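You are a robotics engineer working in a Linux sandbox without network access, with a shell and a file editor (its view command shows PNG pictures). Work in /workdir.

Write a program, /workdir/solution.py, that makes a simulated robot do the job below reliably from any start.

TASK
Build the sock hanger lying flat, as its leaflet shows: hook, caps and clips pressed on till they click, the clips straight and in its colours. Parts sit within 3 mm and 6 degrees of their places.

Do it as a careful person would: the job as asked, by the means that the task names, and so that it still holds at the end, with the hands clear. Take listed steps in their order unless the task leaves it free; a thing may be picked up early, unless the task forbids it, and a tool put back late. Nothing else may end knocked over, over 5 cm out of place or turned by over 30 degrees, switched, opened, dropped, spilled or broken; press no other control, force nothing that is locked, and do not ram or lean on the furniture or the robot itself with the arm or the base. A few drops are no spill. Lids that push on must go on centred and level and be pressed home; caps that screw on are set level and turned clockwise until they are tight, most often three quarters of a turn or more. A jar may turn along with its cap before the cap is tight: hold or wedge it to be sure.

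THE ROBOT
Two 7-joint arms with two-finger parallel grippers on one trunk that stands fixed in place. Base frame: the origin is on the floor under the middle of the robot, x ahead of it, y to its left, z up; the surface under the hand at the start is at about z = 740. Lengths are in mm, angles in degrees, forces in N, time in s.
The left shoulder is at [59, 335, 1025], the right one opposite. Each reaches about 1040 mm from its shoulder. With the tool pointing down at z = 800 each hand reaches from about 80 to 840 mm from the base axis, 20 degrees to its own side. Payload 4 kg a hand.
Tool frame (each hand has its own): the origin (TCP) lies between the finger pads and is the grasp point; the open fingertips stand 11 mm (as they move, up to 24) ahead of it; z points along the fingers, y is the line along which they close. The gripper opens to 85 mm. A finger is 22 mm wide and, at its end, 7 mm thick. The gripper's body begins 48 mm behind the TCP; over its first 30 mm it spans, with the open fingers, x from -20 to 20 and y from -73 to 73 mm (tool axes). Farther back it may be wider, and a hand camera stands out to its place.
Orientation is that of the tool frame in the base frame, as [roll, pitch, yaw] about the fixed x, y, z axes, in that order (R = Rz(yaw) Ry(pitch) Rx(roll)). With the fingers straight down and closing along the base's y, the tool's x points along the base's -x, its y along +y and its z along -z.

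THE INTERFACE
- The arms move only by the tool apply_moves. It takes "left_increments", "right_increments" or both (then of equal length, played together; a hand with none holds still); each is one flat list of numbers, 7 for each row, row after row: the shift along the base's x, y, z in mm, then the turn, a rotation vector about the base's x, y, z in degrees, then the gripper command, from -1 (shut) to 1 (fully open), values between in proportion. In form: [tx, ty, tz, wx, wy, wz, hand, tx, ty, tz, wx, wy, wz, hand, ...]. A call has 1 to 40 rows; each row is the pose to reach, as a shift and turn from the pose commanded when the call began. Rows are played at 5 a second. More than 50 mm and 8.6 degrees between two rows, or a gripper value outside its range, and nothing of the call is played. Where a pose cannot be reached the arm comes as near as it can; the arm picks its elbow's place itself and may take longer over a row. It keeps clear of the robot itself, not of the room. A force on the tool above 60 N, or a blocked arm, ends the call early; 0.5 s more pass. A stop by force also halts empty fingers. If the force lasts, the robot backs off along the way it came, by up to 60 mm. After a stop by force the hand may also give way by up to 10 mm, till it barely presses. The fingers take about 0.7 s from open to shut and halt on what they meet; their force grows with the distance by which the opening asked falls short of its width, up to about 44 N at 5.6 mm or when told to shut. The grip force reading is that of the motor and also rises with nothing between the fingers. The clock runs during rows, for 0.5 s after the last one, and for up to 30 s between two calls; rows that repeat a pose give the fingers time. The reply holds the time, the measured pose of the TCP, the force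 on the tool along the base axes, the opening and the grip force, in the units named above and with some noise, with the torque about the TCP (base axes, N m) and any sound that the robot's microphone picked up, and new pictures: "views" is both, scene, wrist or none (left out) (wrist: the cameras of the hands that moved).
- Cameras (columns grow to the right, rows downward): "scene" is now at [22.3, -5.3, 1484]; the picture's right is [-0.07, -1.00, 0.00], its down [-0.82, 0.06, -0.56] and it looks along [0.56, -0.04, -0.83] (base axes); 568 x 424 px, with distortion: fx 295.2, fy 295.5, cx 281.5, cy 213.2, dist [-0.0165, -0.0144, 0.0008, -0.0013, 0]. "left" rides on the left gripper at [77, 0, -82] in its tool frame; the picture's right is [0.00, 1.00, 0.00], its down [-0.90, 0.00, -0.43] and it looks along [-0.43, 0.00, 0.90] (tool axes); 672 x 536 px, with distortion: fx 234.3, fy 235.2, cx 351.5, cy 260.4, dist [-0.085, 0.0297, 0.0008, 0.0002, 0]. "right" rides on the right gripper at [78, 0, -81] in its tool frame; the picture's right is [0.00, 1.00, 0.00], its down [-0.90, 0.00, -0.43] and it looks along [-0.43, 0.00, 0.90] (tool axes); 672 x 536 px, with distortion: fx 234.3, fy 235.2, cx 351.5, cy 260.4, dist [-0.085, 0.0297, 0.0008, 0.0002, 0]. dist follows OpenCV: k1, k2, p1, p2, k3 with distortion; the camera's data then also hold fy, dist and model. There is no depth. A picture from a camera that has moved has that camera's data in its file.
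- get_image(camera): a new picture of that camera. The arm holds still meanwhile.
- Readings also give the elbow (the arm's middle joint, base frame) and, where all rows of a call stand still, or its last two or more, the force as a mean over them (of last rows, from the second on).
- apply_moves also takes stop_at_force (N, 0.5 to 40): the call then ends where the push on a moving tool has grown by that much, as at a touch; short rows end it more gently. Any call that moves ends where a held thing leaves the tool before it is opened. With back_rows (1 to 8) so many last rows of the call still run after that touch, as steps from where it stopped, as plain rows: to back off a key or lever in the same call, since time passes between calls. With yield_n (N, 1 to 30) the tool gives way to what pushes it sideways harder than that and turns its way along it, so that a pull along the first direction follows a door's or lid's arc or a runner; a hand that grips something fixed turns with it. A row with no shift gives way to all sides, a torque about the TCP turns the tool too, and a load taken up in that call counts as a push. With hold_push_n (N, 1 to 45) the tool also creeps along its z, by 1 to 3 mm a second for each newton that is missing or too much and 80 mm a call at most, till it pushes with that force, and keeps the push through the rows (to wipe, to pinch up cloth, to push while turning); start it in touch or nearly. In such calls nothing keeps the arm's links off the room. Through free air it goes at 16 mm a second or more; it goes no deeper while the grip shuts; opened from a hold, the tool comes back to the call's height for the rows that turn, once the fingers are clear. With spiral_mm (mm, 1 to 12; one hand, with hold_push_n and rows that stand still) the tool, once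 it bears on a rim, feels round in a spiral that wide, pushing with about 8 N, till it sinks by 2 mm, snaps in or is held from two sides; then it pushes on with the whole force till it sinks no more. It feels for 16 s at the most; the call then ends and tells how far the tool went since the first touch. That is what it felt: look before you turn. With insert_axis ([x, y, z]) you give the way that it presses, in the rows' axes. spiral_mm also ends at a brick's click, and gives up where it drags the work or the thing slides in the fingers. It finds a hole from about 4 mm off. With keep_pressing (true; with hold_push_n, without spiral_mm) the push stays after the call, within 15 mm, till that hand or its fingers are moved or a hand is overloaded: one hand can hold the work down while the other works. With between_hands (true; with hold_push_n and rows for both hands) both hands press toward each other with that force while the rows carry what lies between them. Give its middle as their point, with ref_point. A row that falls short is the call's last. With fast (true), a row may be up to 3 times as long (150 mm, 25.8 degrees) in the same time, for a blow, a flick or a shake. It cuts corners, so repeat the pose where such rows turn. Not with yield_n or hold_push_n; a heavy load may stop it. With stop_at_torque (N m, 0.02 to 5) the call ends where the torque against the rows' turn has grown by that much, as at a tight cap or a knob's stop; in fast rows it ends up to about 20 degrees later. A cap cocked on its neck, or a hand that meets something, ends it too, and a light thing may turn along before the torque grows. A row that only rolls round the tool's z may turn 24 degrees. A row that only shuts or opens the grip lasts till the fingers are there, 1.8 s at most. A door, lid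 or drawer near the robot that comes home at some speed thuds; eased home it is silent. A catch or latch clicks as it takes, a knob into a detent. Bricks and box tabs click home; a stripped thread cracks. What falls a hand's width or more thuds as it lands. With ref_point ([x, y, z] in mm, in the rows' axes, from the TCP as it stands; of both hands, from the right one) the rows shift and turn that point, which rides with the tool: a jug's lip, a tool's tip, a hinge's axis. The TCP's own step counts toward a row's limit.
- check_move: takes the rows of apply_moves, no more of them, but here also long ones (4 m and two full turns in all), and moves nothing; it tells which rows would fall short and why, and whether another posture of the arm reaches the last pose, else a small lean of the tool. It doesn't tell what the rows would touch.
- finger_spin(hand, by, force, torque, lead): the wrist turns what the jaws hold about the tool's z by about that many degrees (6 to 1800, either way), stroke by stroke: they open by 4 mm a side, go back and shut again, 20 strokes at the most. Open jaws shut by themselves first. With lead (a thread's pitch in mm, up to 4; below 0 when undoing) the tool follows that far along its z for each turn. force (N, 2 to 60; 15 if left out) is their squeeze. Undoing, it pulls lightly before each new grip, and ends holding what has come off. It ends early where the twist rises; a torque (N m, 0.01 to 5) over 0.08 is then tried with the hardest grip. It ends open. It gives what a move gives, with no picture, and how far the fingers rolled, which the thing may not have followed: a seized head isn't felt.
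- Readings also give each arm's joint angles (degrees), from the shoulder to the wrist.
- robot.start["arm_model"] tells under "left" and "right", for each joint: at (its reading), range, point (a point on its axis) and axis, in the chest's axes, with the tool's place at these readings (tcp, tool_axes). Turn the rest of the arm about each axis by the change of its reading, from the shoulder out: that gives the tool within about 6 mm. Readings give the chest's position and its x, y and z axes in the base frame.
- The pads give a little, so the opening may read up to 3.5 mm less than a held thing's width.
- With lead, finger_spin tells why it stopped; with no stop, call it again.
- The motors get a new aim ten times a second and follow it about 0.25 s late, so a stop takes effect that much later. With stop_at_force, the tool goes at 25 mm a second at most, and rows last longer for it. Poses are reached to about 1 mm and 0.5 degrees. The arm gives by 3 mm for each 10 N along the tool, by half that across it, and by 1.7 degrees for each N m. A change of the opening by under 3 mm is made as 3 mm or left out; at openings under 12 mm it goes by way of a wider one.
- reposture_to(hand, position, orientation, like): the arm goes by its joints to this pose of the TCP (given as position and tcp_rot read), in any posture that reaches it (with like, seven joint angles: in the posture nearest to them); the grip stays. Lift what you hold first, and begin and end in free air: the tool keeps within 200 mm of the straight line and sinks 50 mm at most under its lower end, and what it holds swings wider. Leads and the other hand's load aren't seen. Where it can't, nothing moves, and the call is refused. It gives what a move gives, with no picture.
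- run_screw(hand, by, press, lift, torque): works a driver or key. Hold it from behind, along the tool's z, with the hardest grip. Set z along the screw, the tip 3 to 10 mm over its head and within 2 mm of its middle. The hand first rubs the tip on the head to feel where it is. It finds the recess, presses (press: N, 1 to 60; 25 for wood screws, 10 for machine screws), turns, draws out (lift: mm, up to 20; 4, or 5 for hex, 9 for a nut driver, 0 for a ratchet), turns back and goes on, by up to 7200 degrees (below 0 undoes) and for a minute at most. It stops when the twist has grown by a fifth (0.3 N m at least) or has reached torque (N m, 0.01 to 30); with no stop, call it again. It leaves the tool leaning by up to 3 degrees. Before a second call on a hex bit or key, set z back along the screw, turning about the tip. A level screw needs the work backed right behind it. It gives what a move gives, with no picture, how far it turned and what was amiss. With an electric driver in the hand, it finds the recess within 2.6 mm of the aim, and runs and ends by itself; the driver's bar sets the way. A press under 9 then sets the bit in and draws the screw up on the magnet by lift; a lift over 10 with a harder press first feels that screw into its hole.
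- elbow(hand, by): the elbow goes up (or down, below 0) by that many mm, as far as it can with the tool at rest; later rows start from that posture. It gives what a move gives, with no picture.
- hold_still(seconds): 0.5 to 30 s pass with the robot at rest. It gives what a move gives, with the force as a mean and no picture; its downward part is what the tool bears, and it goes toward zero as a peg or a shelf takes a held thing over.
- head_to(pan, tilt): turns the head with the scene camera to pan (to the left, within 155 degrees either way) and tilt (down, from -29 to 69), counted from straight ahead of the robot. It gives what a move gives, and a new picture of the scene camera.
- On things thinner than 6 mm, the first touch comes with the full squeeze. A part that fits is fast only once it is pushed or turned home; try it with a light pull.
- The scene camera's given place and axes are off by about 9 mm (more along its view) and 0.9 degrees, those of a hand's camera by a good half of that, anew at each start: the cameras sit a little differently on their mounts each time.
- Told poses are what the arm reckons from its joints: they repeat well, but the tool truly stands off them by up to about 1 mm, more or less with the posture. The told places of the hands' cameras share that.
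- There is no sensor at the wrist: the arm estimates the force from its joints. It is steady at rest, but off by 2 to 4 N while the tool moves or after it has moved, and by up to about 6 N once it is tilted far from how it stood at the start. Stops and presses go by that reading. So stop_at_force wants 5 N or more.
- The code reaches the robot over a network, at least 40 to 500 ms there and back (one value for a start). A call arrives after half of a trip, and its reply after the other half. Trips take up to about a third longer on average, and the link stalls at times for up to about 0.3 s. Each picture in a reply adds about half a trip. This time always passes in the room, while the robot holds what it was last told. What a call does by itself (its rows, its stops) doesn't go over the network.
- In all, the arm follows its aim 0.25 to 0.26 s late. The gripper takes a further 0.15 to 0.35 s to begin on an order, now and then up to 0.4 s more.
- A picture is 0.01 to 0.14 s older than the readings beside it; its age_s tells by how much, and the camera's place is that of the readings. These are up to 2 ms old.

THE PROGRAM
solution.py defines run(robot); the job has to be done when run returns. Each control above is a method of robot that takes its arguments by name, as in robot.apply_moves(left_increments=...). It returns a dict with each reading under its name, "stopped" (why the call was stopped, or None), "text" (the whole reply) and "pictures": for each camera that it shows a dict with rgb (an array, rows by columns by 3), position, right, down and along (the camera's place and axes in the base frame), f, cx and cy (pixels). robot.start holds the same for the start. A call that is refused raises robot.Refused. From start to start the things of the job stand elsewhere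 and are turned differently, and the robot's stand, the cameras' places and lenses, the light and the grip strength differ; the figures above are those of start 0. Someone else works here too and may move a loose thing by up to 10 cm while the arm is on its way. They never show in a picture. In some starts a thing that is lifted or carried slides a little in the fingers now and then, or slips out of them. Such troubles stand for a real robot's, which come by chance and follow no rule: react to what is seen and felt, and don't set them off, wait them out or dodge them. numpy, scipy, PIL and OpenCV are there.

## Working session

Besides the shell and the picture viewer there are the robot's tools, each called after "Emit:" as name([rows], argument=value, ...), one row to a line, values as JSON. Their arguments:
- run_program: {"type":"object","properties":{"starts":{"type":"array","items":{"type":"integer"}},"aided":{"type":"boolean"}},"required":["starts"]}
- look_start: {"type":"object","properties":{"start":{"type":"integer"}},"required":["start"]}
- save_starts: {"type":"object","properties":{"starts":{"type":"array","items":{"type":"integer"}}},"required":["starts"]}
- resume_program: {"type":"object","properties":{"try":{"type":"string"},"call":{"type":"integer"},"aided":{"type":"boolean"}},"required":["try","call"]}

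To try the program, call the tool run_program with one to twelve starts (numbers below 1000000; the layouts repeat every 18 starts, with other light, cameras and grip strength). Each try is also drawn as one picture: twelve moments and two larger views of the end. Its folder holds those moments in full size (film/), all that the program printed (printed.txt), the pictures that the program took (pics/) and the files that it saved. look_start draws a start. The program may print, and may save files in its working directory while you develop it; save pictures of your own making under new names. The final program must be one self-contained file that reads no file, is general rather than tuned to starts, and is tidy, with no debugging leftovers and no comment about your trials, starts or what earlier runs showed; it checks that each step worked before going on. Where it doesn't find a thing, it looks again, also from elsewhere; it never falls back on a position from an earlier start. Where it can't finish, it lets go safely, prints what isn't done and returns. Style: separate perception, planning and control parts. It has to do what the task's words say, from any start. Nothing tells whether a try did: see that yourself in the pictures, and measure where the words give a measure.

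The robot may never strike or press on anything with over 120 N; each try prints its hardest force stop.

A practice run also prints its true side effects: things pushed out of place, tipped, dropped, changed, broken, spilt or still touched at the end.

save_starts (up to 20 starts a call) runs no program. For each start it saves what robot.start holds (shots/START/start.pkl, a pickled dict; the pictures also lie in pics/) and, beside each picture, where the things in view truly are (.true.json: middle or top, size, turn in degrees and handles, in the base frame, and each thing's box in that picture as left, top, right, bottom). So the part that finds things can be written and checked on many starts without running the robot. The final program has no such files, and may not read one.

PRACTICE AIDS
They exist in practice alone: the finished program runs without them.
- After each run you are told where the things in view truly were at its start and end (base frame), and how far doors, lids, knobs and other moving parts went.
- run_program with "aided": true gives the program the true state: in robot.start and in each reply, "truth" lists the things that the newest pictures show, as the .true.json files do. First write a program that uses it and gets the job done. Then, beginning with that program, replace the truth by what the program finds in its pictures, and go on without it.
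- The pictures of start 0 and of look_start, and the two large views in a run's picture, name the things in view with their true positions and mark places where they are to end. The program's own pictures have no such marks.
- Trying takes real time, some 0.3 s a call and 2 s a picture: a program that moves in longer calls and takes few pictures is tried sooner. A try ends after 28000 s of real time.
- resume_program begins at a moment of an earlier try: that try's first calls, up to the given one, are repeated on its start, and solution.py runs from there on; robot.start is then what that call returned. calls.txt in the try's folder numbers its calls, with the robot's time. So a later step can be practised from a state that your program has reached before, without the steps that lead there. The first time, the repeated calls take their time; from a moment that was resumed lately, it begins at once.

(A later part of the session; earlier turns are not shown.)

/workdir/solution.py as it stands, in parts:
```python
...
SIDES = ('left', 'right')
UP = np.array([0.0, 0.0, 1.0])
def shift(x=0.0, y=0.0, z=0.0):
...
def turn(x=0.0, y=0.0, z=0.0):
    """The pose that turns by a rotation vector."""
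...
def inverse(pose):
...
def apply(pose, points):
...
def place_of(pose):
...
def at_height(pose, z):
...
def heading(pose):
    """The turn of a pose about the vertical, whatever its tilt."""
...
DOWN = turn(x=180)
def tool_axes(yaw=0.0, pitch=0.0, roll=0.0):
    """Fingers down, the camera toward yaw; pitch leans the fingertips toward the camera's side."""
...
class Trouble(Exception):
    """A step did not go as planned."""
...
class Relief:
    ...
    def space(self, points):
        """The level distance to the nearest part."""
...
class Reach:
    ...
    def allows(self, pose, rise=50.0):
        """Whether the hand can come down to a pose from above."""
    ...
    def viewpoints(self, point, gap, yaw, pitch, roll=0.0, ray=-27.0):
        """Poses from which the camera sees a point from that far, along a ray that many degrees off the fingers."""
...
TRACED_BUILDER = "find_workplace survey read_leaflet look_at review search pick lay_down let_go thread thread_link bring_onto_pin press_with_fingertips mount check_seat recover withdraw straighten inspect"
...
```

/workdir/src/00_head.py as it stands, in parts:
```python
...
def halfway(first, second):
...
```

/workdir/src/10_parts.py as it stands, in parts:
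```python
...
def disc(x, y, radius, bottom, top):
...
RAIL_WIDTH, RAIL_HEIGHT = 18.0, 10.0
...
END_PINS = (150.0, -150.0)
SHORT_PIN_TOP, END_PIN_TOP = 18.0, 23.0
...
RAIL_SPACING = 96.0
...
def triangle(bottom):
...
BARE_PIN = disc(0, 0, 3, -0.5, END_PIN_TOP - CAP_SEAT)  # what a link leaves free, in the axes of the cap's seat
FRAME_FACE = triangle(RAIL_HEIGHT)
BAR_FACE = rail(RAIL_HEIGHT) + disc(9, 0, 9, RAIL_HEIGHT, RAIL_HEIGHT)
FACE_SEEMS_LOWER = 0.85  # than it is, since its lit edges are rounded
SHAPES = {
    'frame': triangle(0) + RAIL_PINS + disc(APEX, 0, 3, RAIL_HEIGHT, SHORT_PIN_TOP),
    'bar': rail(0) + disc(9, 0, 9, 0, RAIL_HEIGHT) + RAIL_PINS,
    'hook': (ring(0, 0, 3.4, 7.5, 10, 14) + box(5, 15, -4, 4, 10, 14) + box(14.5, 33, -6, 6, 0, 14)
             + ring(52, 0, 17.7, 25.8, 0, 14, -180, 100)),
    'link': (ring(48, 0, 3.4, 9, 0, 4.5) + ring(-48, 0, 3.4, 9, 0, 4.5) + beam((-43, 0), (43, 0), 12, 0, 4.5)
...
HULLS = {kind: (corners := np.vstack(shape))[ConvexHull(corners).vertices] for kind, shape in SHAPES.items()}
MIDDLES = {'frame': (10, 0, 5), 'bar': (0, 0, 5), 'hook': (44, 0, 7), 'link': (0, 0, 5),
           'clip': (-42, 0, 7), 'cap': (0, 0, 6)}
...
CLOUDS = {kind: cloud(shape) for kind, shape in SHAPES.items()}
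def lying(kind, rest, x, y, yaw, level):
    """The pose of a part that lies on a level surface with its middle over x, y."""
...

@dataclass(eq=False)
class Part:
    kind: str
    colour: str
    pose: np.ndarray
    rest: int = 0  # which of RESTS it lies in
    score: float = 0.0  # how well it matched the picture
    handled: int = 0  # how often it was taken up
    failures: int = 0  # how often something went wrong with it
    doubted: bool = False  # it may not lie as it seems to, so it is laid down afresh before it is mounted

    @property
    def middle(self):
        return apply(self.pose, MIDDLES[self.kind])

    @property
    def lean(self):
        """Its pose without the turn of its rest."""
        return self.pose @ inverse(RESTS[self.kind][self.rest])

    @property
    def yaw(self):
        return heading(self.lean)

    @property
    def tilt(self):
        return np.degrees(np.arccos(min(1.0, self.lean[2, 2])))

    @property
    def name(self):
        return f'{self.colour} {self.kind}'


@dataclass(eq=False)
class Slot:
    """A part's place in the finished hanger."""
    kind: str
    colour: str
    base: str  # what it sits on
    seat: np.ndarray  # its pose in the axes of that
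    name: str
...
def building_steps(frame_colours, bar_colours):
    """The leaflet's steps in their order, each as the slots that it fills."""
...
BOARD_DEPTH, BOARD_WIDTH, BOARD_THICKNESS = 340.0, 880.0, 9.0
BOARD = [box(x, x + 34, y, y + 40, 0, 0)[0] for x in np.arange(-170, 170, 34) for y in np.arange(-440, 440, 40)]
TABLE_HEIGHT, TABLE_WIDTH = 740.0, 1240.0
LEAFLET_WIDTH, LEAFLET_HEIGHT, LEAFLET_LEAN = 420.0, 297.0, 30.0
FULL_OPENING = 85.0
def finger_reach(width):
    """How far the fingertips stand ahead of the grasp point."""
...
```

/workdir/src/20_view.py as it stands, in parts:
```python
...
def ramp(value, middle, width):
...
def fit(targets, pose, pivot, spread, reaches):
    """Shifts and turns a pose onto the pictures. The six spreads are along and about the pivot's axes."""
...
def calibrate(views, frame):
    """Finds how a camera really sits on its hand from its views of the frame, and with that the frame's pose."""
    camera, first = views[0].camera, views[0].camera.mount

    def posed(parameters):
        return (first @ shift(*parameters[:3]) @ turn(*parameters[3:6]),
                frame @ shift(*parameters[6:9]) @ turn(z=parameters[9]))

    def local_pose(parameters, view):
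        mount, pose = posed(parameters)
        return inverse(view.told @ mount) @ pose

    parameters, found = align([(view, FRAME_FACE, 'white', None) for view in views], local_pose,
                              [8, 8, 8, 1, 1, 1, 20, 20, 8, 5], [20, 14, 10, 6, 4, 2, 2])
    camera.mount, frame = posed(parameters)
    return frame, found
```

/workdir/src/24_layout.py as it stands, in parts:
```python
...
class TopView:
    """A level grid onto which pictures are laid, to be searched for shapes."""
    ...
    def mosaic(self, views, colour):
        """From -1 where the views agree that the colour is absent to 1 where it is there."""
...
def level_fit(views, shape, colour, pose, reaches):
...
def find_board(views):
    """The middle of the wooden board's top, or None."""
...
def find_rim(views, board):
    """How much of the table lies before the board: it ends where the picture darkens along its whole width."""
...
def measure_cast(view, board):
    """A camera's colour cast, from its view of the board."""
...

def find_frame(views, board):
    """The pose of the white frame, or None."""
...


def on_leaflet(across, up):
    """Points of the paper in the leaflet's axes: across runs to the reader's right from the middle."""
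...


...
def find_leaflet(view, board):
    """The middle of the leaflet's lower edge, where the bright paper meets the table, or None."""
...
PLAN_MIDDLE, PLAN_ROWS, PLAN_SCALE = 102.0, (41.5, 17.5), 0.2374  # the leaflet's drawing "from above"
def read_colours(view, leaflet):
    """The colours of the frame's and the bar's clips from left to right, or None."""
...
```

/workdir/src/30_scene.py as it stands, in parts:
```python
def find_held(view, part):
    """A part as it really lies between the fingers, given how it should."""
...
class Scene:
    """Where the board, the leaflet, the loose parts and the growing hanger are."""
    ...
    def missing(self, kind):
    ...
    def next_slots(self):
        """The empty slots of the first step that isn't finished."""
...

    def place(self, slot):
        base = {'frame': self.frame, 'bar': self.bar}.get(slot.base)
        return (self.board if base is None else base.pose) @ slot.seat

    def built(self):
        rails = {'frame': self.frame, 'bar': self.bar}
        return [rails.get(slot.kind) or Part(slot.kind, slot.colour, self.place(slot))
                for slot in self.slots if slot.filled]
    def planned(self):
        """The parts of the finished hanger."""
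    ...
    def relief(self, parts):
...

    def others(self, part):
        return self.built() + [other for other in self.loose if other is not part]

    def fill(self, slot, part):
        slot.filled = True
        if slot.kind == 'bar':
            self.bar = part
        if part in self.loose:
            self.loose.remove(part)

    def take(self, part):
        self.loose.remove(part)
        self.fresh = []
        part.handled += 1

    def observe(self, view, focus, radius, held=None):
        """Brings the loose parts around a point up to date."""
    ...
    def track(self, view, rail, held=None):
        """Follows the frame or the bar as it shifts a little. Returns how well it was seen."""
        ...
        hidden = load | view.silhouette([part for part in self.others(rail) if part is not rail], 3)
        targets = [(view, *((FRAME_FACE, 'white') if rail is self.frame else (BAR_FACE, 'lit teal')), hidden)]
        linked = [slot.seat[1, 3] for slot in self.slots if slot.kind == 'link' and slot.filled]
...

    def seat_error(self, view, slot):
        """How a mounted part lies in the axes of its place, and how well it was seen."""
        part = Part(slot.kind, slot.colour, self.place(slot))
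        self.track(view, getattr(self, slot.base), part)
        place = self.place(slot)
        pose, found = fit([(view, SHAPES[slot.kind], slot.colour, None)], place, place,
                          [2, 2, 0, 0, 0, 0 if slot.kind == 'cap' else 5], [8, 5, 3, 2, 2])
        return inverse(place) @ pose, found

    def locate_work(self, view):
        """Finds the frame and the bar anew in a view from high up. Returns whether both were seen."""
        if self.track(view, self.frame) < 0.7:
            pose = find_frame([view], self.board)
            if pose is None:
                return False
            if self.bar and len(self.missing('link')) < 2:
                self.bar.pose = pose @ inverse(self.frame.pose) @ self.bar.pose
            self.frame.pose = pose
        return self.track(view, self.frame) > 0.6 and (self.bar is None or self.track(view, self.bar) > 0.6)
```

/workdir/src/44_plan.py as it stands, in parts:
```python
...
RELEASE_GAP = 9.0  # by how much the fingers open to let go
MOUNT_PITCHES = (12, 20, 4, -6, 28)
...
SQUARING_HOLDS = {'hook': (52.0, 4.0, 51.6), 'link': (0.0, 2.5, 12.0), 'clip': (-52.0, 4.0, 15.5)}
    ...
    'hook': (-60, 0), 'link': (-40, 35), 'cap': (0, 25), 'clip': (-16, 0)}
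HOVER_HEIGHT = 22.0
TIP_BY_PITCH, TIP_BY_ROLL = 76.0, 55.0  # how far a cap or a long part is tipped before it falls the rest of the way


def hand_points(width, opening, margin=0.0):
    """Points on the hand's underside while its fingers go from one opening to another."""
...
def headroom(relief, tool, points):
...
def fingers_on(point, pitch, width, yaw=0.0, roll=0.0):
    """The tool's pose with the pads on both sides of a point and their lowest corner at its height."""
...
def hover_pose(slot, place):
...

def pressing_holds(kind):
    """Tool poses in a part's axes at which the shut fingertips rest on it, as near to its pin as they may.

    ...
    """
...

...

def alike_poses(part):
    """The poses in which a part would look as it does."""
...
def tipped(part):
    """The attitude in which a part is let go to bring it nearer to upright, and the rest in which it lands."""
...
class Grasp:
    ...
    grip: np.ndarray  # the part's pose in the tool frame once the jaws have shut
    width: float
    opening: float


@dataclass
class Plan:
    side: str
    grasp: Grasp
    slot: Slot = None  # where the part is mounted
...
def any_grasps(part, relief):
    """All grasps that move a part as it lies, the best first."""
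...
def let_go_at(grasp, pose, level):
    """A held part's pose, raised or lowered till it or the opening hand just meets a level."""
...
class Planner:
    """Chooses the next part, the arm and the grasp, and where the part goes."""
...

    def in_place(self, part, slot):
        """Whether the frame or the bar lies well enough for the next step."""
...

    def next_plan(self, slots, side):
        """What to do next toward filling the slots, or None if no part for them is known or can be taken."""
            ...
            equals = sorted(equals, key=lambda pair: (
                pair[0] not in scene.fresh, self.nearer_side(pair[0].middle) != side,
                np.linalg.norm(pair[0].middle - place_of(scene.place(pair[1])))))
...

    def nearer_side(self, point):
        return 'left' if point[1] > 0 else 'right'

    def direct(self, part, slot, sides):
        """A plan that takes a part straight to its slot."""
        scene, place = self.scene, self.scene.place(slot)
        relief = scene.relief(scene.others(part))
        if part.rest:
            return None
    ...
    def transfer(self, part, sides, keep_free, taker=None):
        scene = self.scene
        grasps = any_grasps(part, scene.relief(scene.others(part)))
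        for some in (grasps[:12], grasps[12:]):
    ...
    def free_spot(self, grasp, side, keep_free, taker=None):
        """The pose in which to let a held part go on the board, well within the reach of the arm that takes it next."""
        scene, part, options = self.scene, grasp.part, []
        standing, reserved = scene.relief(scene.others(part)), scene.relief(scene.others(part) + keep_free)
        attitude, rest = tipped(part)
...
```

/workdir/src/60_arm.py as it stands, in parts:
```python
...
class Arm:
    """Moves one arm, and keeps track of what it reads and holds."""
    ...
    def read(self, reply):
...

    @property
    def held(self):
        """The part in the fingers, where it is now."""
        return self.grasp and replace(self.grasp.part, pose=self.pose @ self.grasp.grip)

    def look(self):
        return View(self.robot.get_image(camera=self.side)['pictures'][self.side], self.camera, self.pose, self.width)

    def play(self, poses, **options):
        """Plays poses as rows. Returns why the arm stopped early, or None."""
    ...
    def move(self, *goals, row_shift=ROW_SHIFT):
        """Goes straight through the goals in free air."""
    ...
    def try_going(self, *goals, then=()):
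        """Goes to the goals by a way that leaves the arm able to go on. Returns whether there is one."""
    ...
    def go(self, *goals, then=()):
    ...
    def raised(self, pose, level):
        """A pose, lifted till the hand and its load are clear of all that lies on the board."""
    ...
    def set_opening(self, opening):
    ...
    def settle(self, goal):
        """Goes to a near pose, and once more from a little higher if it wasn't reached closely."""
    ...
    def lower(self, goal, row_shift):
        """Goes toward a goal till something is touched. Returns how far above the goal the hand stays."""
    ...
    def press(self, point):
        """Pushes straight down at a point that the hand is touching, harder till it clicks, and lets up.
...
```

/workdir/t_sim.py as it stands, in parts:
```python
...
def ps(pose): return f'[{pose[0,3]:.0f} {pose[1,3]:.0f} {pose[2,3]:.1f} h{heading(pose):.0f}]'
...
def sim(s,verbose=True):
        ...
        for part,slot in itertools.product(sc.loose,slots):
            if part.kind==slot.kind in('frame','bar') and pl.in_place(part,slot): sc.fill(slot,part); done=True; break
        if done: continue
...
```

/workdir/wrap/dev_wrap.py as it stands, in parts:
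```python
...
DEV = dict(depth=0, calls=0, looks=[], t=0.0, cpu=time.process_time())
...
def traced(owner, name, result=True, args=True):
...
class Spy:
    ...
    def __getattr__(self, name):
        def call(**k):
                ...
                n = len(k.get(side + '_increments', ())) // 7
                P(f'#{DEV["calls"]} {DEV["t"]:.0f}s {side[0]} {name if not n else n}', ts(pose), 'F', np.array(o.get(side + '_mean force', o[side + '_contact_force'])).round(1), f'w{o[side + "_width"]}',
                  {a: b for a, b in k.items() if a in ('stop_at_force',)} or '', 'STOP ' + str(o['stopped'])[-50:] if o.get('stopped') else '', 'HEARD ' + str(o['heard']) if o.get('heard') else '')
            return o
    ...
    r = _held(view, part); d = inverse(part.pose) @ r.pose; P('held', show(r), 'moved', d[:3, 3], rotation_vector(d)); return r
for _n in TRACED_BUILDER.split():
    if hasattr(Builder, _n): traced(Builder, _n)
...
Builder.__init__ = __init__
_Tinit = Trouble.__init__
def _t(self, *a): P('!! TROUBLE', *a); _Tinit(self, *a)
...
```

```bash
cd /workdir && python3 - <<'EOF'
def sub(path, old, new, count=1):
    s=open(path).read(); assert old in s, (path, old[:60]); open(path,'w').write(s.replace(old,new,count))
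def between(path, first, last, new):
    s=open(path).read(); a=s.index(first); b=s.index(last,a) if last else len(s); open(path,'w').write(s[:a]+new+s[b:])

# ---- rails: one search for both
sub('src/10_parts.py',"FRAME_FACE = triangle(RAIL_HEIGHT)\nBAR_FACE = rail(RAIL_HEIGHT) + disc(9, 0, 9, RAIL_HEIGHT, RAIL_HEIGHT)\n",
"FACES = {'frame': triangle(RAIL_HEIGHT), 'bar': rail(RAIL_HEIGHT) + disc(9, 0, 9, RAIL_HEIGHT, RAIL_HEIGHT)}\n")
sub('src/20_view.py',"(view, FRAME_FACE, 'white', None)","(view, FACES['frame'], 'white', None)")
sub('src/20_view.py',"HUES = ","FACE_COLOURS = {'frame': 'white', 'bar': 'lit teal'}\nHUES = ")
between('src/24_layout.py',"def find_frame(views, board):","def on_leaflet",'''def find_rail(views, board, kind, colour, yaws=range(0, 360, 4)):
    """The pose of the frame or the bar as it lies the right way up on the board, or None."""
    grid = TopView(place_of(board) + RAIL_HEIGHT * UP, (180, 440), 3)
    best = (0.3, None)
    for view in views:
        (x, y, yaw), score = grid.search(grid.mosaic([view], colour), FACES[kind], np.eye(4), yaws, 9)
        if score > best[0]:
            guess = shift(x, y, board[2, 3]) @ turn(z=yaw)
            best = score, level_fit([view], FACES[kind], FACE_COLOURS[kind], guess, [8, 4, 2])[0]
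    return best[1]


''')
S='src/30_scene.py'
sub(S,"targets = [(view, *((FRAME_FACE, 'white') if rail is self.frame else (BAR_FACE, 'lit teal')), hidden)]","targets = [(view, FACES[rail.kind], FACE_COLOURS[rail.kind], hidden)]")
sub(S,"""    def place(self, slot):
""","""    @property
    def linked(self):
        return len(self.missing('link')) < len(END_PINS)

    def slot_of(self, kind):
        return next(slot for slot in self.slots if slot.kind == kind)

    def place(self, slot):
""")
sub(S,"""    def others(self, part):
        return self.built() + [other for other in self.loose if other is not part]
""","""    def others(self, part):
        return self.built() + [other for other in self.loose if other is not part]

    def obstacles(self, part):
        \"\"\"The relief among which a part is handled; what sits on the frame goes along with that.\"\"\"
        riders = [] if part is self.frame else self.built()
        return self.relief(riders + [other for other in self.loose if other is not part])
""")
sub(S,"""    def take(self, part):
""","""    def loosen(self, rail):
        \"\"\"Counts the frame or the bar among the loose parts again.\"\"\"
        self.slot_of(rail.kind).filled, self.bar = False, None if rail is self.bar else self.bar
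        self.loose.append(rail)

    def take(self, part):
""")
between(S,"    def seat_error(self, view, slot):",None,'''    def seat_error(self, view, slot):
        """How a mounted part lies in the axes of its place, or None if it isn't seen there."""
        place = self.place(slot)
        spread, best = [1.5, 1.5, 0, 0, 0, 0 if slot.kind == 'cap' else 6], (0.4, None)
        for askew in (0, -7, 7, -16, 16) if slot.kind in ('hook', 'clip') else (0,):
            pose, found = fit([(view, SHAPES[slot.kind], slot.colour, None)], place @ turn(z=askew), place, spread,
                              [8, 5, 3, 2, 2])
            if found > best[0]:
                best = found + 0.05, inverse(place) @ pose
            if found > 0.65:
                break
        return best[1]

    def locate_work(self, view):
        """Finds the frame and the bar anew in a view from high up. Returns whether they were found."""
        if self.track(view, self.frame) < 0.7:
            pose = find_rail([view], self.board, 'frame', 'white')
            if pose is None:
                return False
            self.frame.pose = pose
        if self.bar and self.track(view, self.bar) < 0.7:
            if not self.linked:
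                self.loosen(self.bar)
            else:
                pose = find_rail([view], self.board, 'bar', 'teal', heading(self.frame.pose) + np.arange(-30, 31, 2))
                self.bar.pose = self.bar.pose if pose is None else pose
        return all(self.track(view, rail) > 0.6 for rail in (self.frame, self.bar) if rail)
''')
P='src/44_plan.py'
between(P,"    def in_place(self, part, slot):","    def next_plan",'''    def in_place(self, rail, slack=1.0):
        """Whether the frame or the bar lies well enough for the next step."""
        offset = inverse(self.scene.place(self.scene.slot_of(rail.kind))) @ rail.pose
        far, askew = slack * np.array(self.PLACE_TOLERANCE[rail.kind])
        return rail.rest == 0 and np.hypot(*offset[:2, 3]) < far and abs(heading(offset)) < askew

''')
sub(P,"relief = scene.relief(scene.others(part))\n        if part.rest:","relief = scene.obstacles(part)\n        if part.rest:")
sub(P,"grasps = any_grasps(part, scene.relief(scene.others(part)))","grasps = any_grasps(part, scene.obstacles(part))")
sub(P,"standing, reserved = scene.relief(scene.others(part)), scene.relief(scene.others(part) + keep_free)","standing, reserved = scene.obstacles(part), scene.obstacles(part, keep_free)")
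sub(S,"def obstacles(self, part):","def obstacles(self, part, more=()):")
sub(S,"return self.relief(riders + [other for other in self.loose if other is not part])","return self.relief([*riders, *more, *(other for other in self.loose if other is not part)])")
EOF
cat >> src/60_arm.py <<'EOF'


class Arms:
    """The two arms: one works while the other is parked."""

    def __init__(self, robot):
        self.both = {side: Arm(robot, side) for side in SIDES}
        self.working = self.both['right']

    def __iter__(self):
        """The working arm, then the other."""
        return iter(sorted(self.both.values(), key=lambda arm: arm is not self.working))

    def set_room(self, **changes):
        for arm in self:
            arm.reach.set_room(**changes)

    def park(self):
        self.working.go(self.working.reach.parking)

    def use(self, side):
        if side != self.working.side:
            self.park()
            self.working = self.both[side]
        return self.working
EOF
cat > src/62_scout.py <<'EOF'


# ======================================================================================
# Control: taking the cameras to where they see what is needed
# ======================================================================================

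INSPECTION_STOPS = np.array([[85, 0, 0], [-40, 85, 0], [-40, -85, 0], [-125, -85, 0], [-125, 85, 0]])  # frame's axes


class Scout:
    """Builds up the scene and keeps it up to date."""

    def __init__(self, arms):
        self.arms, self.scene, self.searches = arms, None, 0

    def view_of(self, point, gap, yaws=(0,), pitch=12.0, roll=0.0, ray=-27.0):
        """A picture of a point by the working hand, or None if it can't get there."""
        arm = self.arms.working
        arm.opening = FULL_OPENING
        for yaw in yaws:
            for pose in arm.reach.viewpoints(np.asarray(point, float), gap, yaw, pitch, roll, ray):
                if arm.try_going(arm.raised(pose, self.scene.level)):
                    return arm.look()
        return None

    def view_by_either(self, *arguments, **options):
        for arm in self.arms:
            self.arms.use(arm.side)
            view = self.view_of(*arguments, **options)
            if view:
                return view
        return None

    def find_workplace(self):
        for ahead, pitch in ((380, 20), (420, 35), (400, 5)):
            views = []
            for arm in self.arms:
                arm.go(shift(ahead, 280 * arm.reach.outward, 1000) @ tool_axes(0, pitch))
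                views.append(arm.look())
            board = find_board(views)
            if board is None:
                continue
            for view in views:
                view.camera.cast = measure_cast(view, board)
            frame = find_rail(views, board, 'frame', 'white')
            if frame is not None:
                return Scene(board, 40.0, frame)
        raise Trouble('the board with the frame is nowhere to be seen')

    def survey(self, side):
        """Looks over one half of the table, and learns from the frame how that hand's camera sits."""
        scene, arm = self.scene, self.arms.use(side)
        outward, first_mount = arm.reach.outward, arm.camera.mount
        for _ in range(3):
            views = [self.view_of(apply(scene.board, [ahead, 280 * outward, 0]), 330, pitch=pitch, ray=-pitch)
                     for ahead, pitch in ((-30, 0), (70, 15))]
            views += [self.view_of(apply(scene.frame.pose, [25, 0, 10]), gap, [yaw * outward], 10, roll * outward, -10)
                      for gap, yaw, roll in ((250, -70, 0), (250, 60, 0), (220, 0, -25), (160, 0, 0), (300, 0, 0))]
            views = [view for view in views if view]
            frame, found = calibrate(views, scene.frame.pose)
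            if found > 0.8:
                arm.camera.calibrated = True
                scene.frame.pose = frame
                return views
            arm.camera.mount = first_mount
            frame = find_rail(views[-1:], scene.board, 'frame', 'white')
            scene.frame.pose = scene.frame.pose if frame is None else frame
        raise Trouble(f"the {side} camera's pictures of the frame don't agree")

    def read_leaflet(self):
        """Finds the leaflet and reads the clips' colours from it."""
        scene = self.scene
        for aside in (0, -120, 120):
            view = self.view_of(apply(scene.board, [190, aside, 0]), 260, pitch=18, ray=0)
            scene.leaflet = view and find_leaflet(view, scene.board)
            if scene.leaflet is None:
                continue
            self.arms.set_room(leaflet=scene.leaflet, leaflet_width=LEAFLET_WIDTH + 20)
            scene.observe(view, apply(scene.board, [190, aside, 0]), 250)
            plan = apply(scene.leaflet, on_leaflet(PLAN_MIDDLE, 30.0))
            for arm, gap in itertools.product(self.arms, (180, 160, 200)):
                self.arms.use(arm.side)
                view = self.view_of(plan, gap, [heading(scene.leaflet)], pitch=20, ray=5)
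                leaflet = view and find_leaflet(view, scene.board)
                colours = leaflet is not None and read_colours(view, leaflet)
                if colours:
                    return colours
        raise Trouble("the leaflet can't be read")

    def explore(self):
        """Finds the board, the leaflet and the parts."""
        scene = self.scene = self.find_workplace()
        self.arms.set_room(middle=scene.board[1, 3], half_width=TABLE_WIDTH / 2 - 10,
                           leaflet=scene.board @ shift(BOARD_DEPTH / 2 + 40, 0, -BOARD_THICKNESS))
        for arm, other in itertools.permutations(self.arms):
            arm.reach.set_room(other_hand=place_of(other.reach.parking) + [30, 0, 0])
        views, levels = [], []
        for side in SIDES:
            views += self.survey(side)
            levels.append(scene.frame.pose[2, 3] + FACE_SEEMS_LOWER)
        scene.board = level_fit(views, BOARD, 'wood', at_height(scene.board, np.mean(levels)), [10, 5, 3])[0]
        scene.rim = find_rim(views, scene.board)
        scene.frame.pose = at_height(scene.frame.pose, scene.level)
        scene.steps = building_steps(*self.read_leaflet())
        for view in views:
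            height = view.pose[2, 3] - scene.level
            if height > 270:
                scene.observe(view, place_of(view.pose), 0.95 * height)
        scene.fresh = []

    def look_around(self, point, gap, radius, yaw=0.0):
        """Brings what is known around a point up to date. Returns the picture, or None."""
        view = self.view_of(point, gap, yaw + np.array([0, 45, -45, 90, -90, 180]))
        if view:
            self.scene.observe(view, point, radius)
        return view

    def look_at(self, part, yaw):
        if part is self.scene.frame:
            self.review()
            self.scene.fresh = [part]
        elif not self.look_around(part.middle, 290 if part.kind == 'bar' else 185, 110, yaw):
            raise Trouble(f"the {part.name} can't be seen")

    def review(self):
        """Looks at the whole work from above."""
        scene = self.scene
        middle = apply(scene.frame.pose, [-40, 0, 0])
        for gap, yaw in ((290, 0), (350, 30), (350, -30)):
            view = self.view_by_either(middle, gap, [yaw, yaw + 45, yaw - 45], pitch=10, ray=-18)
            if view and scene.locate_work(view):
                scene.observe(view, middle, 240)
                return
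        raise Trouble("the work can't be found")

    def search(self, first_stops, is_enough):
        """Goes over the table, each time from elsewhere, till enough is known. Returns whether it is."""
        self.searches += 1
        stops = [apply(self.scene.board, [x, y, 0]) for y in (0, 220, 440, -220, -440) for x in (-120, 20, 170)]
        for point in first_stops + stops:
            self.arms.use(nearer_side(point))
            self.look_around(point, 250 - 25 * (self.searches % 3), 170, yaw=40 * (self.searches % 3 - 1))
            if is_enough():
                return True
        return False

    def inspect(self):
        """Looks closely at the built hanger. Returns how each part lies in its place: None if it isn't seen there."""
        scene, errors, shears = self.scene, {}, []
        stops = apply(scene.frame.pose, INSPECTION_STOPS)
        nearest = {slot: np.argmin(np.linalg.norm(stops - apply(scene.place(slot), MIDDLES[slot.kind]), axis=1))
                   for slot in scene.slots if slot.kind not in FACES}
        for number, stop in enumerate(stops):
            view = self.view_by_either(stop, 200, heading(scene.frame.pose) + np.array([0, 30, -30]), ray=-12)
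            slots = [slot for slot in nearest if nearest[slot] == number]
            found = {rail.kind: scene.track(view, rail) if view else 0.0 for rail in (scene.frame, scene.bar)}
            if min(found[slot.base] for slot in slots) < 0.5:
                raise Trouble('the work has moved')
            if min(found.values()) > 0.7 and any(slot.kind == 'link' for slot in slots):
                shears.append(inverse(scene.place(scene.slot_of('bar'))) @ scene.bar.pose)
            errors.update({slot: scene.seat_error(view, slot) for slot in slots})
        errors[scene.slot_of('bar')] = halfway(shears[0], shears[-1]) if shears else None
        return errors
EOF
cat > src/64_handler.py <<'EOF'


# ======================================================================================
# Control: handling the parts
# ======================================================================================

PIN_DEPTH = 8.0  # how far a part goes down its pin


class Handler:
    """Picks parts up, lays them down, mounts and straightens them with the working arm."""

    def __init__(self, arms, scene):
        self.arms, self.scene = arms, scene

    @property
    def arm(self):
        return self.arms.working

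    def rise(self):
        self.arm.move(self.arm.raised(self.arm.pose, self.scene.level), row_shift=15)

    def check_load(self, view):
        """Sees how the held part really lies in the fingers. Returns whether that is plain."""
        arm = self.arm
        if not arm.grasp.holds(arm.width):
            raise Trouble(f'the {arm.held.name} has slipped out of the fingers')
        part = find_held(view, arm.held)
        if part.score > 0.45:
            arm.grasp.grip = inverse(arm.pose) @ part.pose
        return part.score > 0.45

    def pick(self, grasp):
        arm, part, level = self.arm, grasp.part, self.scene.level
        above = shift(z=24) @ grasp.tool
        arm.opening = grasp.opening
        arm.go(arm.raised(above, level), above, then=[grasp.tool])
        if arm.lower(grasp.tool, 4) > 2:
            raise Trouble(f'the fingers met something at the {part.name}')
        arm.set_opening(0)
        if not grasp.holds(arm.width) or arm.width > grasp.opening - 2:
            raise Trouble(f'the fingers missed the {part.name}')
        missed_by = inverse(grasp.tool) @ arm.pose
        grasp.grip = shift(0, missed_by[1, 3], 0) @ inverse(missed_by) @ grasp.grip
        arm.grasp = grasp
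        self.scene.take(part)
        arm.move(shift(z=8) @ arm.pose, arm.raised(arm.pose, level), row_shift=20)

    def let_go(self):
        """Opens the fingers a little, and draws them back and up."""
        arm = self.arm
        arm.set_opening(arm.width + RELEASE_GAP)
        arm.grasp = None
        back = arm.pose @ shift(z=-22) if arm.pose[2, 2] > -0.85 else shift(z=14) @ arm.pose
        arm.move(back, arm.raised(back, self.scene.level), row_shift=15)

    def lay_down(self, target):
        """Carries the held part to a pose on the board and lets it go there."""
        arm, scene, part = self.arm, self.scene, self.arm.grasp.part
        tool = target @ inverse(arm.grasp.grip)
        arm.go(arm.raised(tool, scene.level), then=[tool])
        view = arm.look()
        self.check_load(view)
        part.pose = arm.held.pose
        scene.observe(view, apply(target, MIDDLES[part.kind]), 100, arm.held)
        if scene.obstacles(part).space(apply(target, CLOUDS[part.kind])).min() < 3:
            raise Trouble(f'something lies where the {part.name} was to go')
        tool = let_go_at(arm.grasp, target, scene.level) @ inverse(arm.grasp.grip)
        arm.move(shift(z=22) @ tool)
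        arm.lower(tool, 4)
        part.pose, part.rest = landing(arm.held, scene.level)
        part.doubted = False
        scene.loose.append(part)
        scene.fresh, scene.passed_on = [], part
        self.let_go()

    def thread(self, start, goal, tries):
        """Lowers an eye from just above its pin to well down it. Returns whether it went on."""
        arm, search = self.arm, PinSearch()
        for _ in range(tries):
            offset = shift(*search.next_offset())
            arm.settle(offset @ start)
            if arm.lower(offset @ goal, 1.5) < 0.62 * (start[2, 3] - goal[2, 3] - 3):
                return True
            search.missed(place_of(arm.pose) - place_of(start))
            arm.move(shift(z=start[2, 3] - arm.pose[2, 3] + 1) @ arm.pose)
        return False

    def thread_link(self, slot, tries):
        """Tilts the link onto the bar's pin first, then draws the bar along till the frame's pin fits too."""
        arm, scene = self.arm, self.scene
        seat, tool = scene.place(slot), inverse(arm.grasp.grip)
        pin = apply(scene.bar.pose, [0, slot.seat[1, 3], END_PIN_TOP])
        tilted = turn(z=heading(seat)) @ turn(y=-5) @ shift(RAIL_SPACING / 2)
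        start, goal = (shift(*pin + height * UP) @ tilted @ tool for height in (3, -5.5))
        arm.move(shift(z=6) @ start, row_shift=20)
        if not self.thread(start, goal, tries):
            return False
        pin = apply(seat, [-RAIL_SPACING / 2, 0, pin[2] - seat[2, 3] - 5.5])
        if not self.thread(shift(*pin) @ tilted @ tool, shift(z=0.5) @ seat @ tool, 2 * tries):
            return False
        arm.lower(at_height(arm.pose, (seat @ tool)[2, 3]), 1.5)
        return True

    def bring_onto_pin(self, slot):
        """Holds the part beside its pin, sees where both are, and threads it."""
        arm, scene = self.arm, self.scene
        rails = [scene.frame, scene.bar] if slot.kind == 'link' else [scene.rail(slot.base)]
        for tries in (3, 5, 8):
            hover = hover_pose(slot, scene.place(slot)) @ inverse(arm.grasp.grip)
            arm.go(arm.raised(hover, scene.level), hover, then=[scene.place(slot) @ inverse(arm.grasp.grip)])
            view = arm.look()
            if not self.check_load(view):
                raise Trouble(f'the part for {slot.name} is held badly')
            if min([scene.track(view, rail, arm.held) for rail in rails]) < 0.5:
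                raise Trouble('the work has moved')
            seat = scene.place(slot) @ inverse(arm.grasp.grip)
            lowest = shift(z=4 if slot.kind == 'hook' else 0) @ seat
            if headroom(scene.obstacles(None), lowest, hand_points(arm.width, arm.width + RELEASE_GAP, -1)) < 0:
                raise Trouble(f'the fingers have no room at {slot.name}')
            if slot.kind == 'link':
                done = self.thread_link(slot, tries)
            else:
                arm.move(at_height(seat, hover[2, 3]), row_shift=20)
                done = self.thread(shift(z=PIN_DEPTH + 3) @ seat, seat, tries)
            if done:
                return
            self.rise()
        raise Trouble(f"the pin for {slot.name} wasn't found")

    def look_at_seat(self, slot):
        """How the part under the hand lies in its place, or None if it isn't seen there."""
        self.arm.set_opening(FULL_OPENING)
        view = self.arm.look()
        if self.scene.track(view, self.scene.rail(slot.base)) < 0.5:
            raise Trouble('the work has moved')
        return self.scene.seat_error(view, slot)

    def hover_over(self, slot, holds):
        """Brings either hand over a part. Returns the first of the holds that it can take from there."""
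        scene = self.scene
        for arm, hold in itertools.product(self.arms, holds):
            tool = scene.place(slot) @ hold.tool
            if arm.reach.allows(tool, 30) and headroom(scene.relief([p for p in scene.loose if p.slot is not slot]),
                                                       tool, hand_points(0, hold.opening, 1)) > 0:
                if self.arms.use(arm.side).try_going(arm.raised(tool, scene.level), then=[tool]):
                    return hold
        raise Trouble(f'neither hand gets at {slot.name}')

    def press_with_fingertips(self, slot):
        """Presses a part that sits on its pin with the shut fingertips."""
        hold = self.hover_over(slot, pressing_holds(slot.kind))
        error, arm = self.look_at_seat(slot), self.arm
        if error is None or np.hypot(*error[:2, 3]) > 3:
            raise Trouble(f"the part for {slot.name} isn't on its pin")
        place = self.scene.place(slot) @ turn(z=heading(error))
        arm.clicked = False
        arm.set_opening(0)
        arm.settle(shift(z=12) @ place @ hold.tool)
        if arm.lower(shift(z=-3) @ place @ hold.tool, 1.5) < 7:
            arm.press(apply(place, hold.point))

    def straighten(self, slot, askew):
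        """Turns a mounted part straight by shutting the fingers on it where it should lie."""
        hold = self.hover_over(slot, squaring_holds(slot.kind, askew))
        self.look_at_seat(slot)
        arm, tool = self.arm, self.scene.place(slot) @ hold.tool
        arm.set_opening(hold.opening)
        arm.settle(shift(z=18) @ tool)
        if arm.lower(tool, 3) > 2:
            raise Trouble(f'the fingers met something at {slot.name}')
        arm.set_opening(0)
        self.let_go()

    def mount(self, slot):
        """Brings the held part onto its pin, presses it home and checks it."""
        arm, scene, part = self.arm, self.scene, self.arm.grasp.part
        arm.clicked = False
        self.bring_onto_pin(slot)
        if slot.kind in ('cap', 'clip'):
            arm.lower(at_height(arm.pose, (scene.place(slot) @ inverse(arm.grasp.grip))[2, 3] - 2), 1.5)
            arm.press((place_of(scene.place(slot)) + place_of(arm.pose)) / 2)
        part.pose, part.slot = scene.place(slot), slot
        scene.loose.append(part)
        if arm.clicked:
            scene.fill(slot, part)
        self.let_go()
        if slot.kind == 'link':
            error = self.look_at_seat(slot)
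            if error is None or np.hypot(*error[:2, 3]) > 3.5 or abs(heading(error)) > 4:
                raise Trouble(f"{slot.name} doesn't lie on its pins")
            return scene.fill(slot, part)
        if not slot.filled:
            self.press_with_fingertips(slot)
            if not self.arm.clicked:
                raise Trouble(f"{slot.name} didn't click")
            scene.fill(slot, part)
            self.rise()
        error = self.look_at_seat(slot)
        if error is not None and abs(heading(error)) > 2 * STRAIGHT:
            self.straighten(slot, heading(error))

    def free_hand(self):
        """After trouble: lifts the hand clear, and finds out whether it still holds its part."""
        arm, scene = self.arm, self.scene
        if arm.grasp:
            arm.set_opening(0)
        if arm.grasp and not arm.grasp.holds(arm.width):
            scene.loose += [scene.frame] * (arm.grasp.part is scene.frame)
            arm.grasp = None
        if not arm.grasp and arm.opening == 0 and arm.width > 2:
            arm.set_opening(arm.width + RELEASE_GAP)
        self.rise()

    def withdraw(self):
        """Sets down whatever is held and takes the hand away."""
        arm = self.arm
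        if arm.grasp:
            underside = apply(arm.held.pose, HULLS[arm.held.kind])[:, 2].min()
            arm.lower(shift(z=self.scene.level - BOARD_THICKNESS - underside) @ arm.pose, 4)
            self.let_go()
        self.rise()
        self.arms.park()
EOF
cat > src/70_job.py <<'EOF'


# ======================================================================================
# Control: the job
# ======================================================================================

MOST_TROUBLES, MOST_STEPS, MOST_INSPECTIONS = 25, 400, 5


class Builder:
    """Looks, plans and acts, one part at a time, till the hanger is built."""

    def __init__(self, robot, arms, scout):
        self.refusal, self.arms, self.scout, self.scene = robot.Refused, arms, scout, scout.scene
        self.planner = Planner(self.scene, {arm.side: arm.reach for arm in arms})
        self.handler = Handler(arms, self.scene)
        self.part = None  # the one being dealt with
        self.errors, self.inspections = None, 0  # how the parts of the built hanger lay when last seen

    def search(self, slots):
        names = {f'{slot.colour} {slot.kind}' for slot in slots}
        known = [part for part in self.scene.loose if part.name in names]
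        for part in known:
            part.failures += 1
        if not self.scout.search([part.middle for part in known],
                                 lambda: self.planner.next_plan(slots, self.arms.working.side)):
            raise Trouble(f'no {" or ".join(sorted(names))} can be found and taken')

    def advance(self, slots):
        """Takes one step toward filling the slots."""
        scene, planner = self.scene, self.planner
        for part in scene.loose:
            if part.kind == slots[0].kind and part.kind in FACES and planner.in_place(part):
                self.part = part
                return scene.fill(slots[0], part) if part in scene.fresh else self.scout.look_at(part, part.yaw + 90)
        plan = planner.next_plan(slots, self.arms.working.side)
        if plan is None:
            return self.search(slots)
        self.part = plan.grasp.part
        if plan.side != self.arms.working.side or self.part not in scene.fresh:
            self.arms.use(plan.side)
            return self.scout.look_at(self.part, heading(plan.grasp.tool @ DOWN))
        self.handler.pick(plan.grasp)
        return self.handler.mount(plan.slot) if plan.slot else self.handler.lay_down(plan.target)

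    def touch_up(self):
        """Inspects the built hanger and straightens what needs it. Returns whether nothing more is to be done."""
        self.errors = self.scout.inspect()
        self.inspections += 1
        crooked = self.planner.crooked(self.errors, self.inspections)
        if self.inspections >= MOST_INSPECTIONS:
            return True
        for slot, askew in crooked:
            self.handler.straighten(slot, askew)
        return not crooked

    def recover(self):
        """After trouble: lays down what is held, and looks again at all that may have changed."""
        scene, arm = self.scene, self.arms.working
        below = np.r_[arm.pose[:2, 3], scene.level]
        self.handler.free_hand()
        if arm.grasp:
            self.handler.lay_down(self.planner.resting_place(arm.grasp, arm.side))
        self.scout.review()
        self.scout.look_around(below, 230, 170)
        scene.fresh = []

    def step(self):
        """Does the next thing. Returns whether the job is finished."""
        self.part = None
        for rail in self.planner.strayed_rails():
            self.scene.loosen(rail)
        slots = self.scene.next_slots()
        if not slots:
            return self.touch_up()
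        self.advance(slots)
        return False

    def build(self):
        troubles, disturbed = 0, False
        for _ in range(MOST_STEPS):
            try:
                if disturbed:
                    self.recover()
                    disturbed = False
                if self.step():
                    return
            except (Trouble, self.refusal) as trouble:
                troubles, disturbed = troubles + 1, True
                print(f'Trouble: {trouble}')
                if troubles > MOST_TROUBLES:
                    raise Trouble('too much went wrong') from trouble
                if self.part:
                    self.part.failures += 1
                    self.part.doubted = bool(self.arms.working.grasp) or self.part.failures > 1
                    self.part = None
        raise Trouble('the job makes no headway')

    def undone(self):
        if self.scene.next_slots():
            return [slot.name for slot in self.scene.slots if not slot.filled]
        if self.errors is None:
            return ['the final check']
        return [f'the straight seat of {slot.name}' for slot, error in self.errors.items() if not sits_well(error)]


def run(robot):
    arms = Arms(robot)
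    scout = Scout(arms)
    try:
        scout.explore()
    except (Trouble, robot.Refused) as trouble:
        print(f'Stopped: {trouble}\nNot done: the whole hanger')
        return
    builder = Builder(robot, arms, scout)
    for stage in (builder.build, builder.handler.withdraw):
        try:
            stage()
        except (Trouble, robot.Refused) as trouble:
            print(f'Stopped: {trouble}')
    undone = builder.undone()
    print('Not done: ' + ', '.join(undone) if undone else 'The sock hanger is built.')
EOF
python3 - <<'EOF'
def sub(path, old, new, count=1):
    s=open(path).read(); assert old in s, (path, old[:60]); open(path,'w').write(s.replace(old,new,count))
def between(path, first, last, new):
    s=open(path).read(); a=s.index(first); b=s.index(last,a) if last else len(s); open(path,'w').write(s[:a]+new+s[b:])
P='/workdir/src/44_plan.py'; S='/workdir/src/30_scene.py'
sub('/workdir/src/10_parts.py',"    doubted: bool = False","    slot: 'Slot' = None  # the one on whose pin it was put\n    doubted: bool = False")
sub(S,"""    def place(self, slot):
        base = {'frame': self.frame, 'bar': self.bar}.get(slot.base)
        return (self.board if base is None else base.pose) @ slot.seat

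    def built(self):
        rails = {'frame': self.frame, 'bar': self.bar}
        return [rails.get(slot.kind) or Part(""","""    def rail(self, kind):
        return {'frame': self.frame, 'bar': self.bar}.get(kind)

    def place(self, slot):
        return (self.board if slot.base == 'board' else self.rail(slot.base).pose) @ slot.seat

    def built(self):
        return [self.rail(slot.kind) or Part(""")
sub(S,"        part.handled += 1\n","        part.handled, part.slot = part.handled + 1, None\n")
between(P,"def pressing_holds(kind):","def alike_poses",'''@dataclass
class Hold:
    """How the hand works on a mounted part, in the axes of its place."""
    tool: np.ndarray
    opening: float = 0.0
    point: np.ndarray = None  # where the fingertips bear


def pressing_holds(kind):
    """Holds in which the shut fingertips rest on a part, as near to its pin as they can without touching that."""
    if kind == 'cap':
        return [Hold(fingers_on((0, 0, 12), pitch, 0), point=12 * UP) for pitch in (0, 8, 16, 24)]
    sense, pitches = (1, (10, 20, 30)) if kind == 'hook' else (-1, (-8, -2, 4))
    tools = [shift(sense * (5.8 + 4 * max(0.0, sense * np.tan(np.radians(pitch)))), 0, 14)
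             @ tool_axes(0, pitch) @ shift(sense * 11, 0, -finger_reach(0)) for pitch in pitches]
    return [Hold(tool, point=apply(tool, [-11 * np.sign(pitch), 0, finger_reach(0)]))
            for tool, pitch in zip(tools, pitches)]


def squaring_holds(kind, askew):
    """Holds from which shutting the fingers turns a part straight."""
    along, height, width = SQUARING_HOLDS[kind]
    lever = abs(along) + 11 + (RAIL_SPACING / 2 if kind == 'link' else 0)
    opening = min(FULL_OPENING, width + 8 + 2 * lever * np.sin(np.radians(abs(askew))))
    return [Hold(fingers_on((along, 0, height), pitch, width), opening) for pitch in MOUNT_PITCHES]


def sits_well(error):
    """Whether a part lies within what the job allows."""
    return error is not None and np.hypot(*error[:2, 3]) < 3 and abs(heading(error)) < 6


def nearer_side(point):
    return 'left' if point[1] > 0 else 'right'


class PinSearch:
    """Where to try next for a pin that was missed: the likeliest place that no touch has ruled out."""
    STEP, SCATTER, CAPTURE = 0.1, 1.1, 0.9

    def __init__(self):
        self.offsets = TopView((0, 0, 0), (4, 4), self.STEP).points
        self.odds = np.exp(-np.linalg.norm(self.offsets, axis=2) / self.SCATTER)

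    def next_offset(self):
        odds = cv2.GaussianBlur(self.odds, (0, 0), 0.6 * self.CAPTURE / self.STEP)
        return self.offsets[np.unravel_index(np.argmax(odds), odds.shape)]

    def missed(self, offset):
        self.odds *= 0.02 + ramp(np.linalg.norm((self.offsets - offset)[..., :2], axis=2), self.CAPTURE, 0.6)


''')
sub(P,"""    def nearer_side(self, point):
        return 'left' if point[1] > 0 else 'right'

""","")
s=open(P).read().replace('self.nearer_side','nearer_side'); open(P,'w').write(s)
sub(P,"HOVER_HEIGHT = 22.0\n","HOVER_HEIGHT = 22.0\nSTRAIGHT, SQUARE = 2.2, 1.2  # a part is straightened if it is more askew; the bar, if it lies farther aside\n")
sub(P,"""@dataclass
class Grasp:""",'''def landing(part, level):
    """The pose and the rest in which a part comes to lie that is let go as tipped() has it."""
    attitude, rest = tipped(part)
    yaw = heading(part.pose @ inverse(attitude))
    return lying(part.kind, rest, *part.middle[:2], yaw, level), rest


@dataclass
class Grasp:''')
sub(P,"""    width: float
    opening: float

""","""    width: float
    opening: float

    def holds(self, width):
        \"\"\"Whether shut fingers that stand so wide apart have the part between them.\"\"\"
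        return width > max(3.0, self.width / 2 - 2)

""")
sub(P,"""    def next_plan(self, slots, side):""",'''    def strayed_rails(self):
        """The frame or the bar if it has left its place before a link holds them together."""
        scene = self.scene
        return [rail for rail in (scene.frame, scene.bar) if rail and not scene.linked
                and scene.slot_of(rail.kind).filled and not self.in_place(rail, 2.5)]

    def crooked(self, errors, inspections):
        """The slots to straighten, with their angles. The bar is squared by turning a link."""
        slack = 1 + 0.3 * (inspections - 1)
        seen = {slot: error for slot, error in errors.items() if error is not None}
        crooked = [(slot, heading(error)) for slot, error in seen.items()
                   if slot.kind in ('hook', 'clip') and abs(heading(error)) > slack * STRAIGHT]
        shear = seen.get(self.scene.slot_of('bar'), np.eye(4))[1, 3]
        if abs(shear) > slack * SQUARE:
            links = [slot for slot in errors if slot.kind == 'link']
            crooked.append((links[inspections % 2], np.degrees(shear / RAIL_SPACING)))
        return crooked

    def resting_place(self, grasp, side):
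        """Where to lay a held part down, out of the way if that can be."""
        for keep_free in ([] if grasp.part.kind in FACES else self.scene.planned(), []):
            target = self.free_spot(grasp, side, keep_free)
            if target is not None:
                return target
        raise Trouble(f'there is no room for the {grasp.part.name}')

    def next_plan(self, slots, side):''')
W='/workdir/wrap/dev_wrap.py'
between(W,"for _n in TRACED_BUILDER.split():","_Tinit =",'''for _o, _names in ((Scout, 'find_workplace survey read_leaflet look_at review search'), (Builder, 'recover'),
                   (Handler, 'pick lay_down thread thread_link press_with_fingertips mount straighten withdraw')):
    for _n in _names.split(): traced(_o, _n)
traced(Planner, 'next_plan', args=False); traced(Scene, 'fill'); traced(Scene, 'loosen'); traced(Arm, 'press'); traced(None, 'calibrate', args=False)
_seat = Scene.seat_error
def seat_error(self, view, slot):
    r = _seat(self, view, slot); P('seat', slot.name, None if r is None else ps(r)); return r
Scene.seat_error = seat_error
_inspect = Scout.inspect
def inspect(self):
    r = _inspect(self); P('INSPECTED', '; '.join(f"{s.name[4:]} " + ('None' if e is None else f'{e[0,3]:.1f} {e[1,3]:.1f} h{heading(e):.1f}') for s, e in r.items())); return r
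Scout.inspect = inspect
_init = Scout.__init__
def __init__(self, arms): DEV['builder'] = self; _init(self, arms)
Scout.__init__ = __init__
''')
sub(W,"np.array(o.get(side + '_mean force', o[side + '_contact_force'])).round(1)","np.array(o.get(side + '_mean force', o[side + '_contact_force'])).round(0)")
sub(W,"if a in ('stop_at_force',)","if a in ('stop_at_force', 'hold_push_n')")
sub('/workdir/lg',"s/  */ /g;","s/{'hold_push_n': \\([0-9]*\\)}/H\\1/; s/  */ /g;")
sub('/workdir/t_sim.py',"pl.in_place(part,slot)","pl.in_place(part)")
EOF
sed -i "/TRACED_BUILDER/d" build.sh; grep -n "FRAME_FACE\|find_frame" src/*.py; ./build.sh 'MOST_TROUBLES = 8' && python3 -m pyflakes solution.py 2>/dev/null | head; python3 t_sim.py '[1,2,3]'
```

```text
2439 solution.py
1 done 26 plans 7 transfers 7 switches 3s
2 done 26 plans 7 transfers 4 switches 3s
3 NO PLAN ["the bar's right cap"] [('black cap', 1, '[761 -335 757.0 h0]')]
```

```bash
cd /workdir && python3 t_sim.py '[0,4,5,6,7,8,9,10,11,12,13,14,15,16,17]'; python3 t_sim.py '[3]' | tail -12
```

```text
0 done 27 plans 8 transfers 6 switches 4s
4 done 25 plans 6 transfers 3 switches 3s
5 NO PLAN ['the right link'] [('grey link', 0, '[849 -499 740.0 h91]')]
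6 NO PLAN ["the bar's left cap"] [('black cap', 1, '[836 -45 748.0 h-2]')]
7 done 27 plans 8 transfers 7 switches 4s
8 done 28 plans 9 transfers 4 switches 4s
9 done 26 plans 7 transfers 4 switches 4s
10 done 27 plans 8 transfers 5 switches 7s
11 done 26 plans 7 transfers 3 switches 4s
12 done 29 plans 10 transfers 5 switches 5s
13 done 24 plans 5 transfers 6 switches 3s
14 done 28 plans 9 transfers 6 switches 5s
15 done 26 plans 7 transfers 4 switches 3s
16 done 30 plans 11 transfers 4 switches 5s
17 NO PLAN ['the right link'] [('grey link', 0, '[899 -228 740.0 h150]')]
0.3s r blue clip r0 t0 [459 -85 749.0 h-165] [480 -79 776.4 y15 p8 r-0] w18/44 -> [581 -179 749.0 h0][559 -179 776.4 y-180 p8 r-0]
0.1s r teal hook r0 t0 [709 -291 749.0 h67] [708 -294 782.0 y67 p12 r-0] w15/31 -> the hook
0.2s r teal bar r0 t0 [484 124 749.0 h1] [488 126 776.0 y-89 p8 r-0] w27/53 -> [545 85 749.0 h0][549 87 776.0 y-90 p8 r-0]
0.4s r grey link r0 t0 [851 -177 740.0 h24] [848 -178 768.8 y24 p20 r-0] w12/38 -> [707 -179 749.0 h0][703 -179 777.8 y0 p20 r-0]
0.1s r grey link r0 t0 [707 -179 749.0 h0] [705 -179 777.3 y0 p12 r-0] w12/28 -> the right link
0.4s l grey link r0 t0 [763 501 749.0 h57] [763 500 776.5 y57 p8 r-0] w12/38 -> [634 505 749.0 h0][635 505 776.5 y-180 p8 r-0]
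0.1s l grey link r0 t0 [634 505 749.0 h0] [631 505 777.3 y0 p12 r-0] w12/28 -> the left link
0.1s l black cap r0 t0 [731 288 749.0 h0] [728 288 776.7 y-0 p12 r-0] w16/32 -> the frame's left cap
0.0s l black cap r0 t0 [808 179 740.0 h0] [806 179 767.7 y-0 p12 r-0] w16/32 -> the bar's left cap
0.1s r black cap r0 t0 [661 -228 749.0 h0] [659 -228 776.7 y-0 p12 r-0] w16/32 -> the frame's right cap
0.4s r black cap r2 t0 [807 -357 752.0 h0] [802 -347 767.0 y-60 p50 r-0] w16/42 -> [762 -335 761.8 h0][750 -335 776.4 y-180 p-26 r-0]
3 NO PLAN ["the bar's right cap"] [('black cap', 1, '[761 -335 757.0 h0]')]
```

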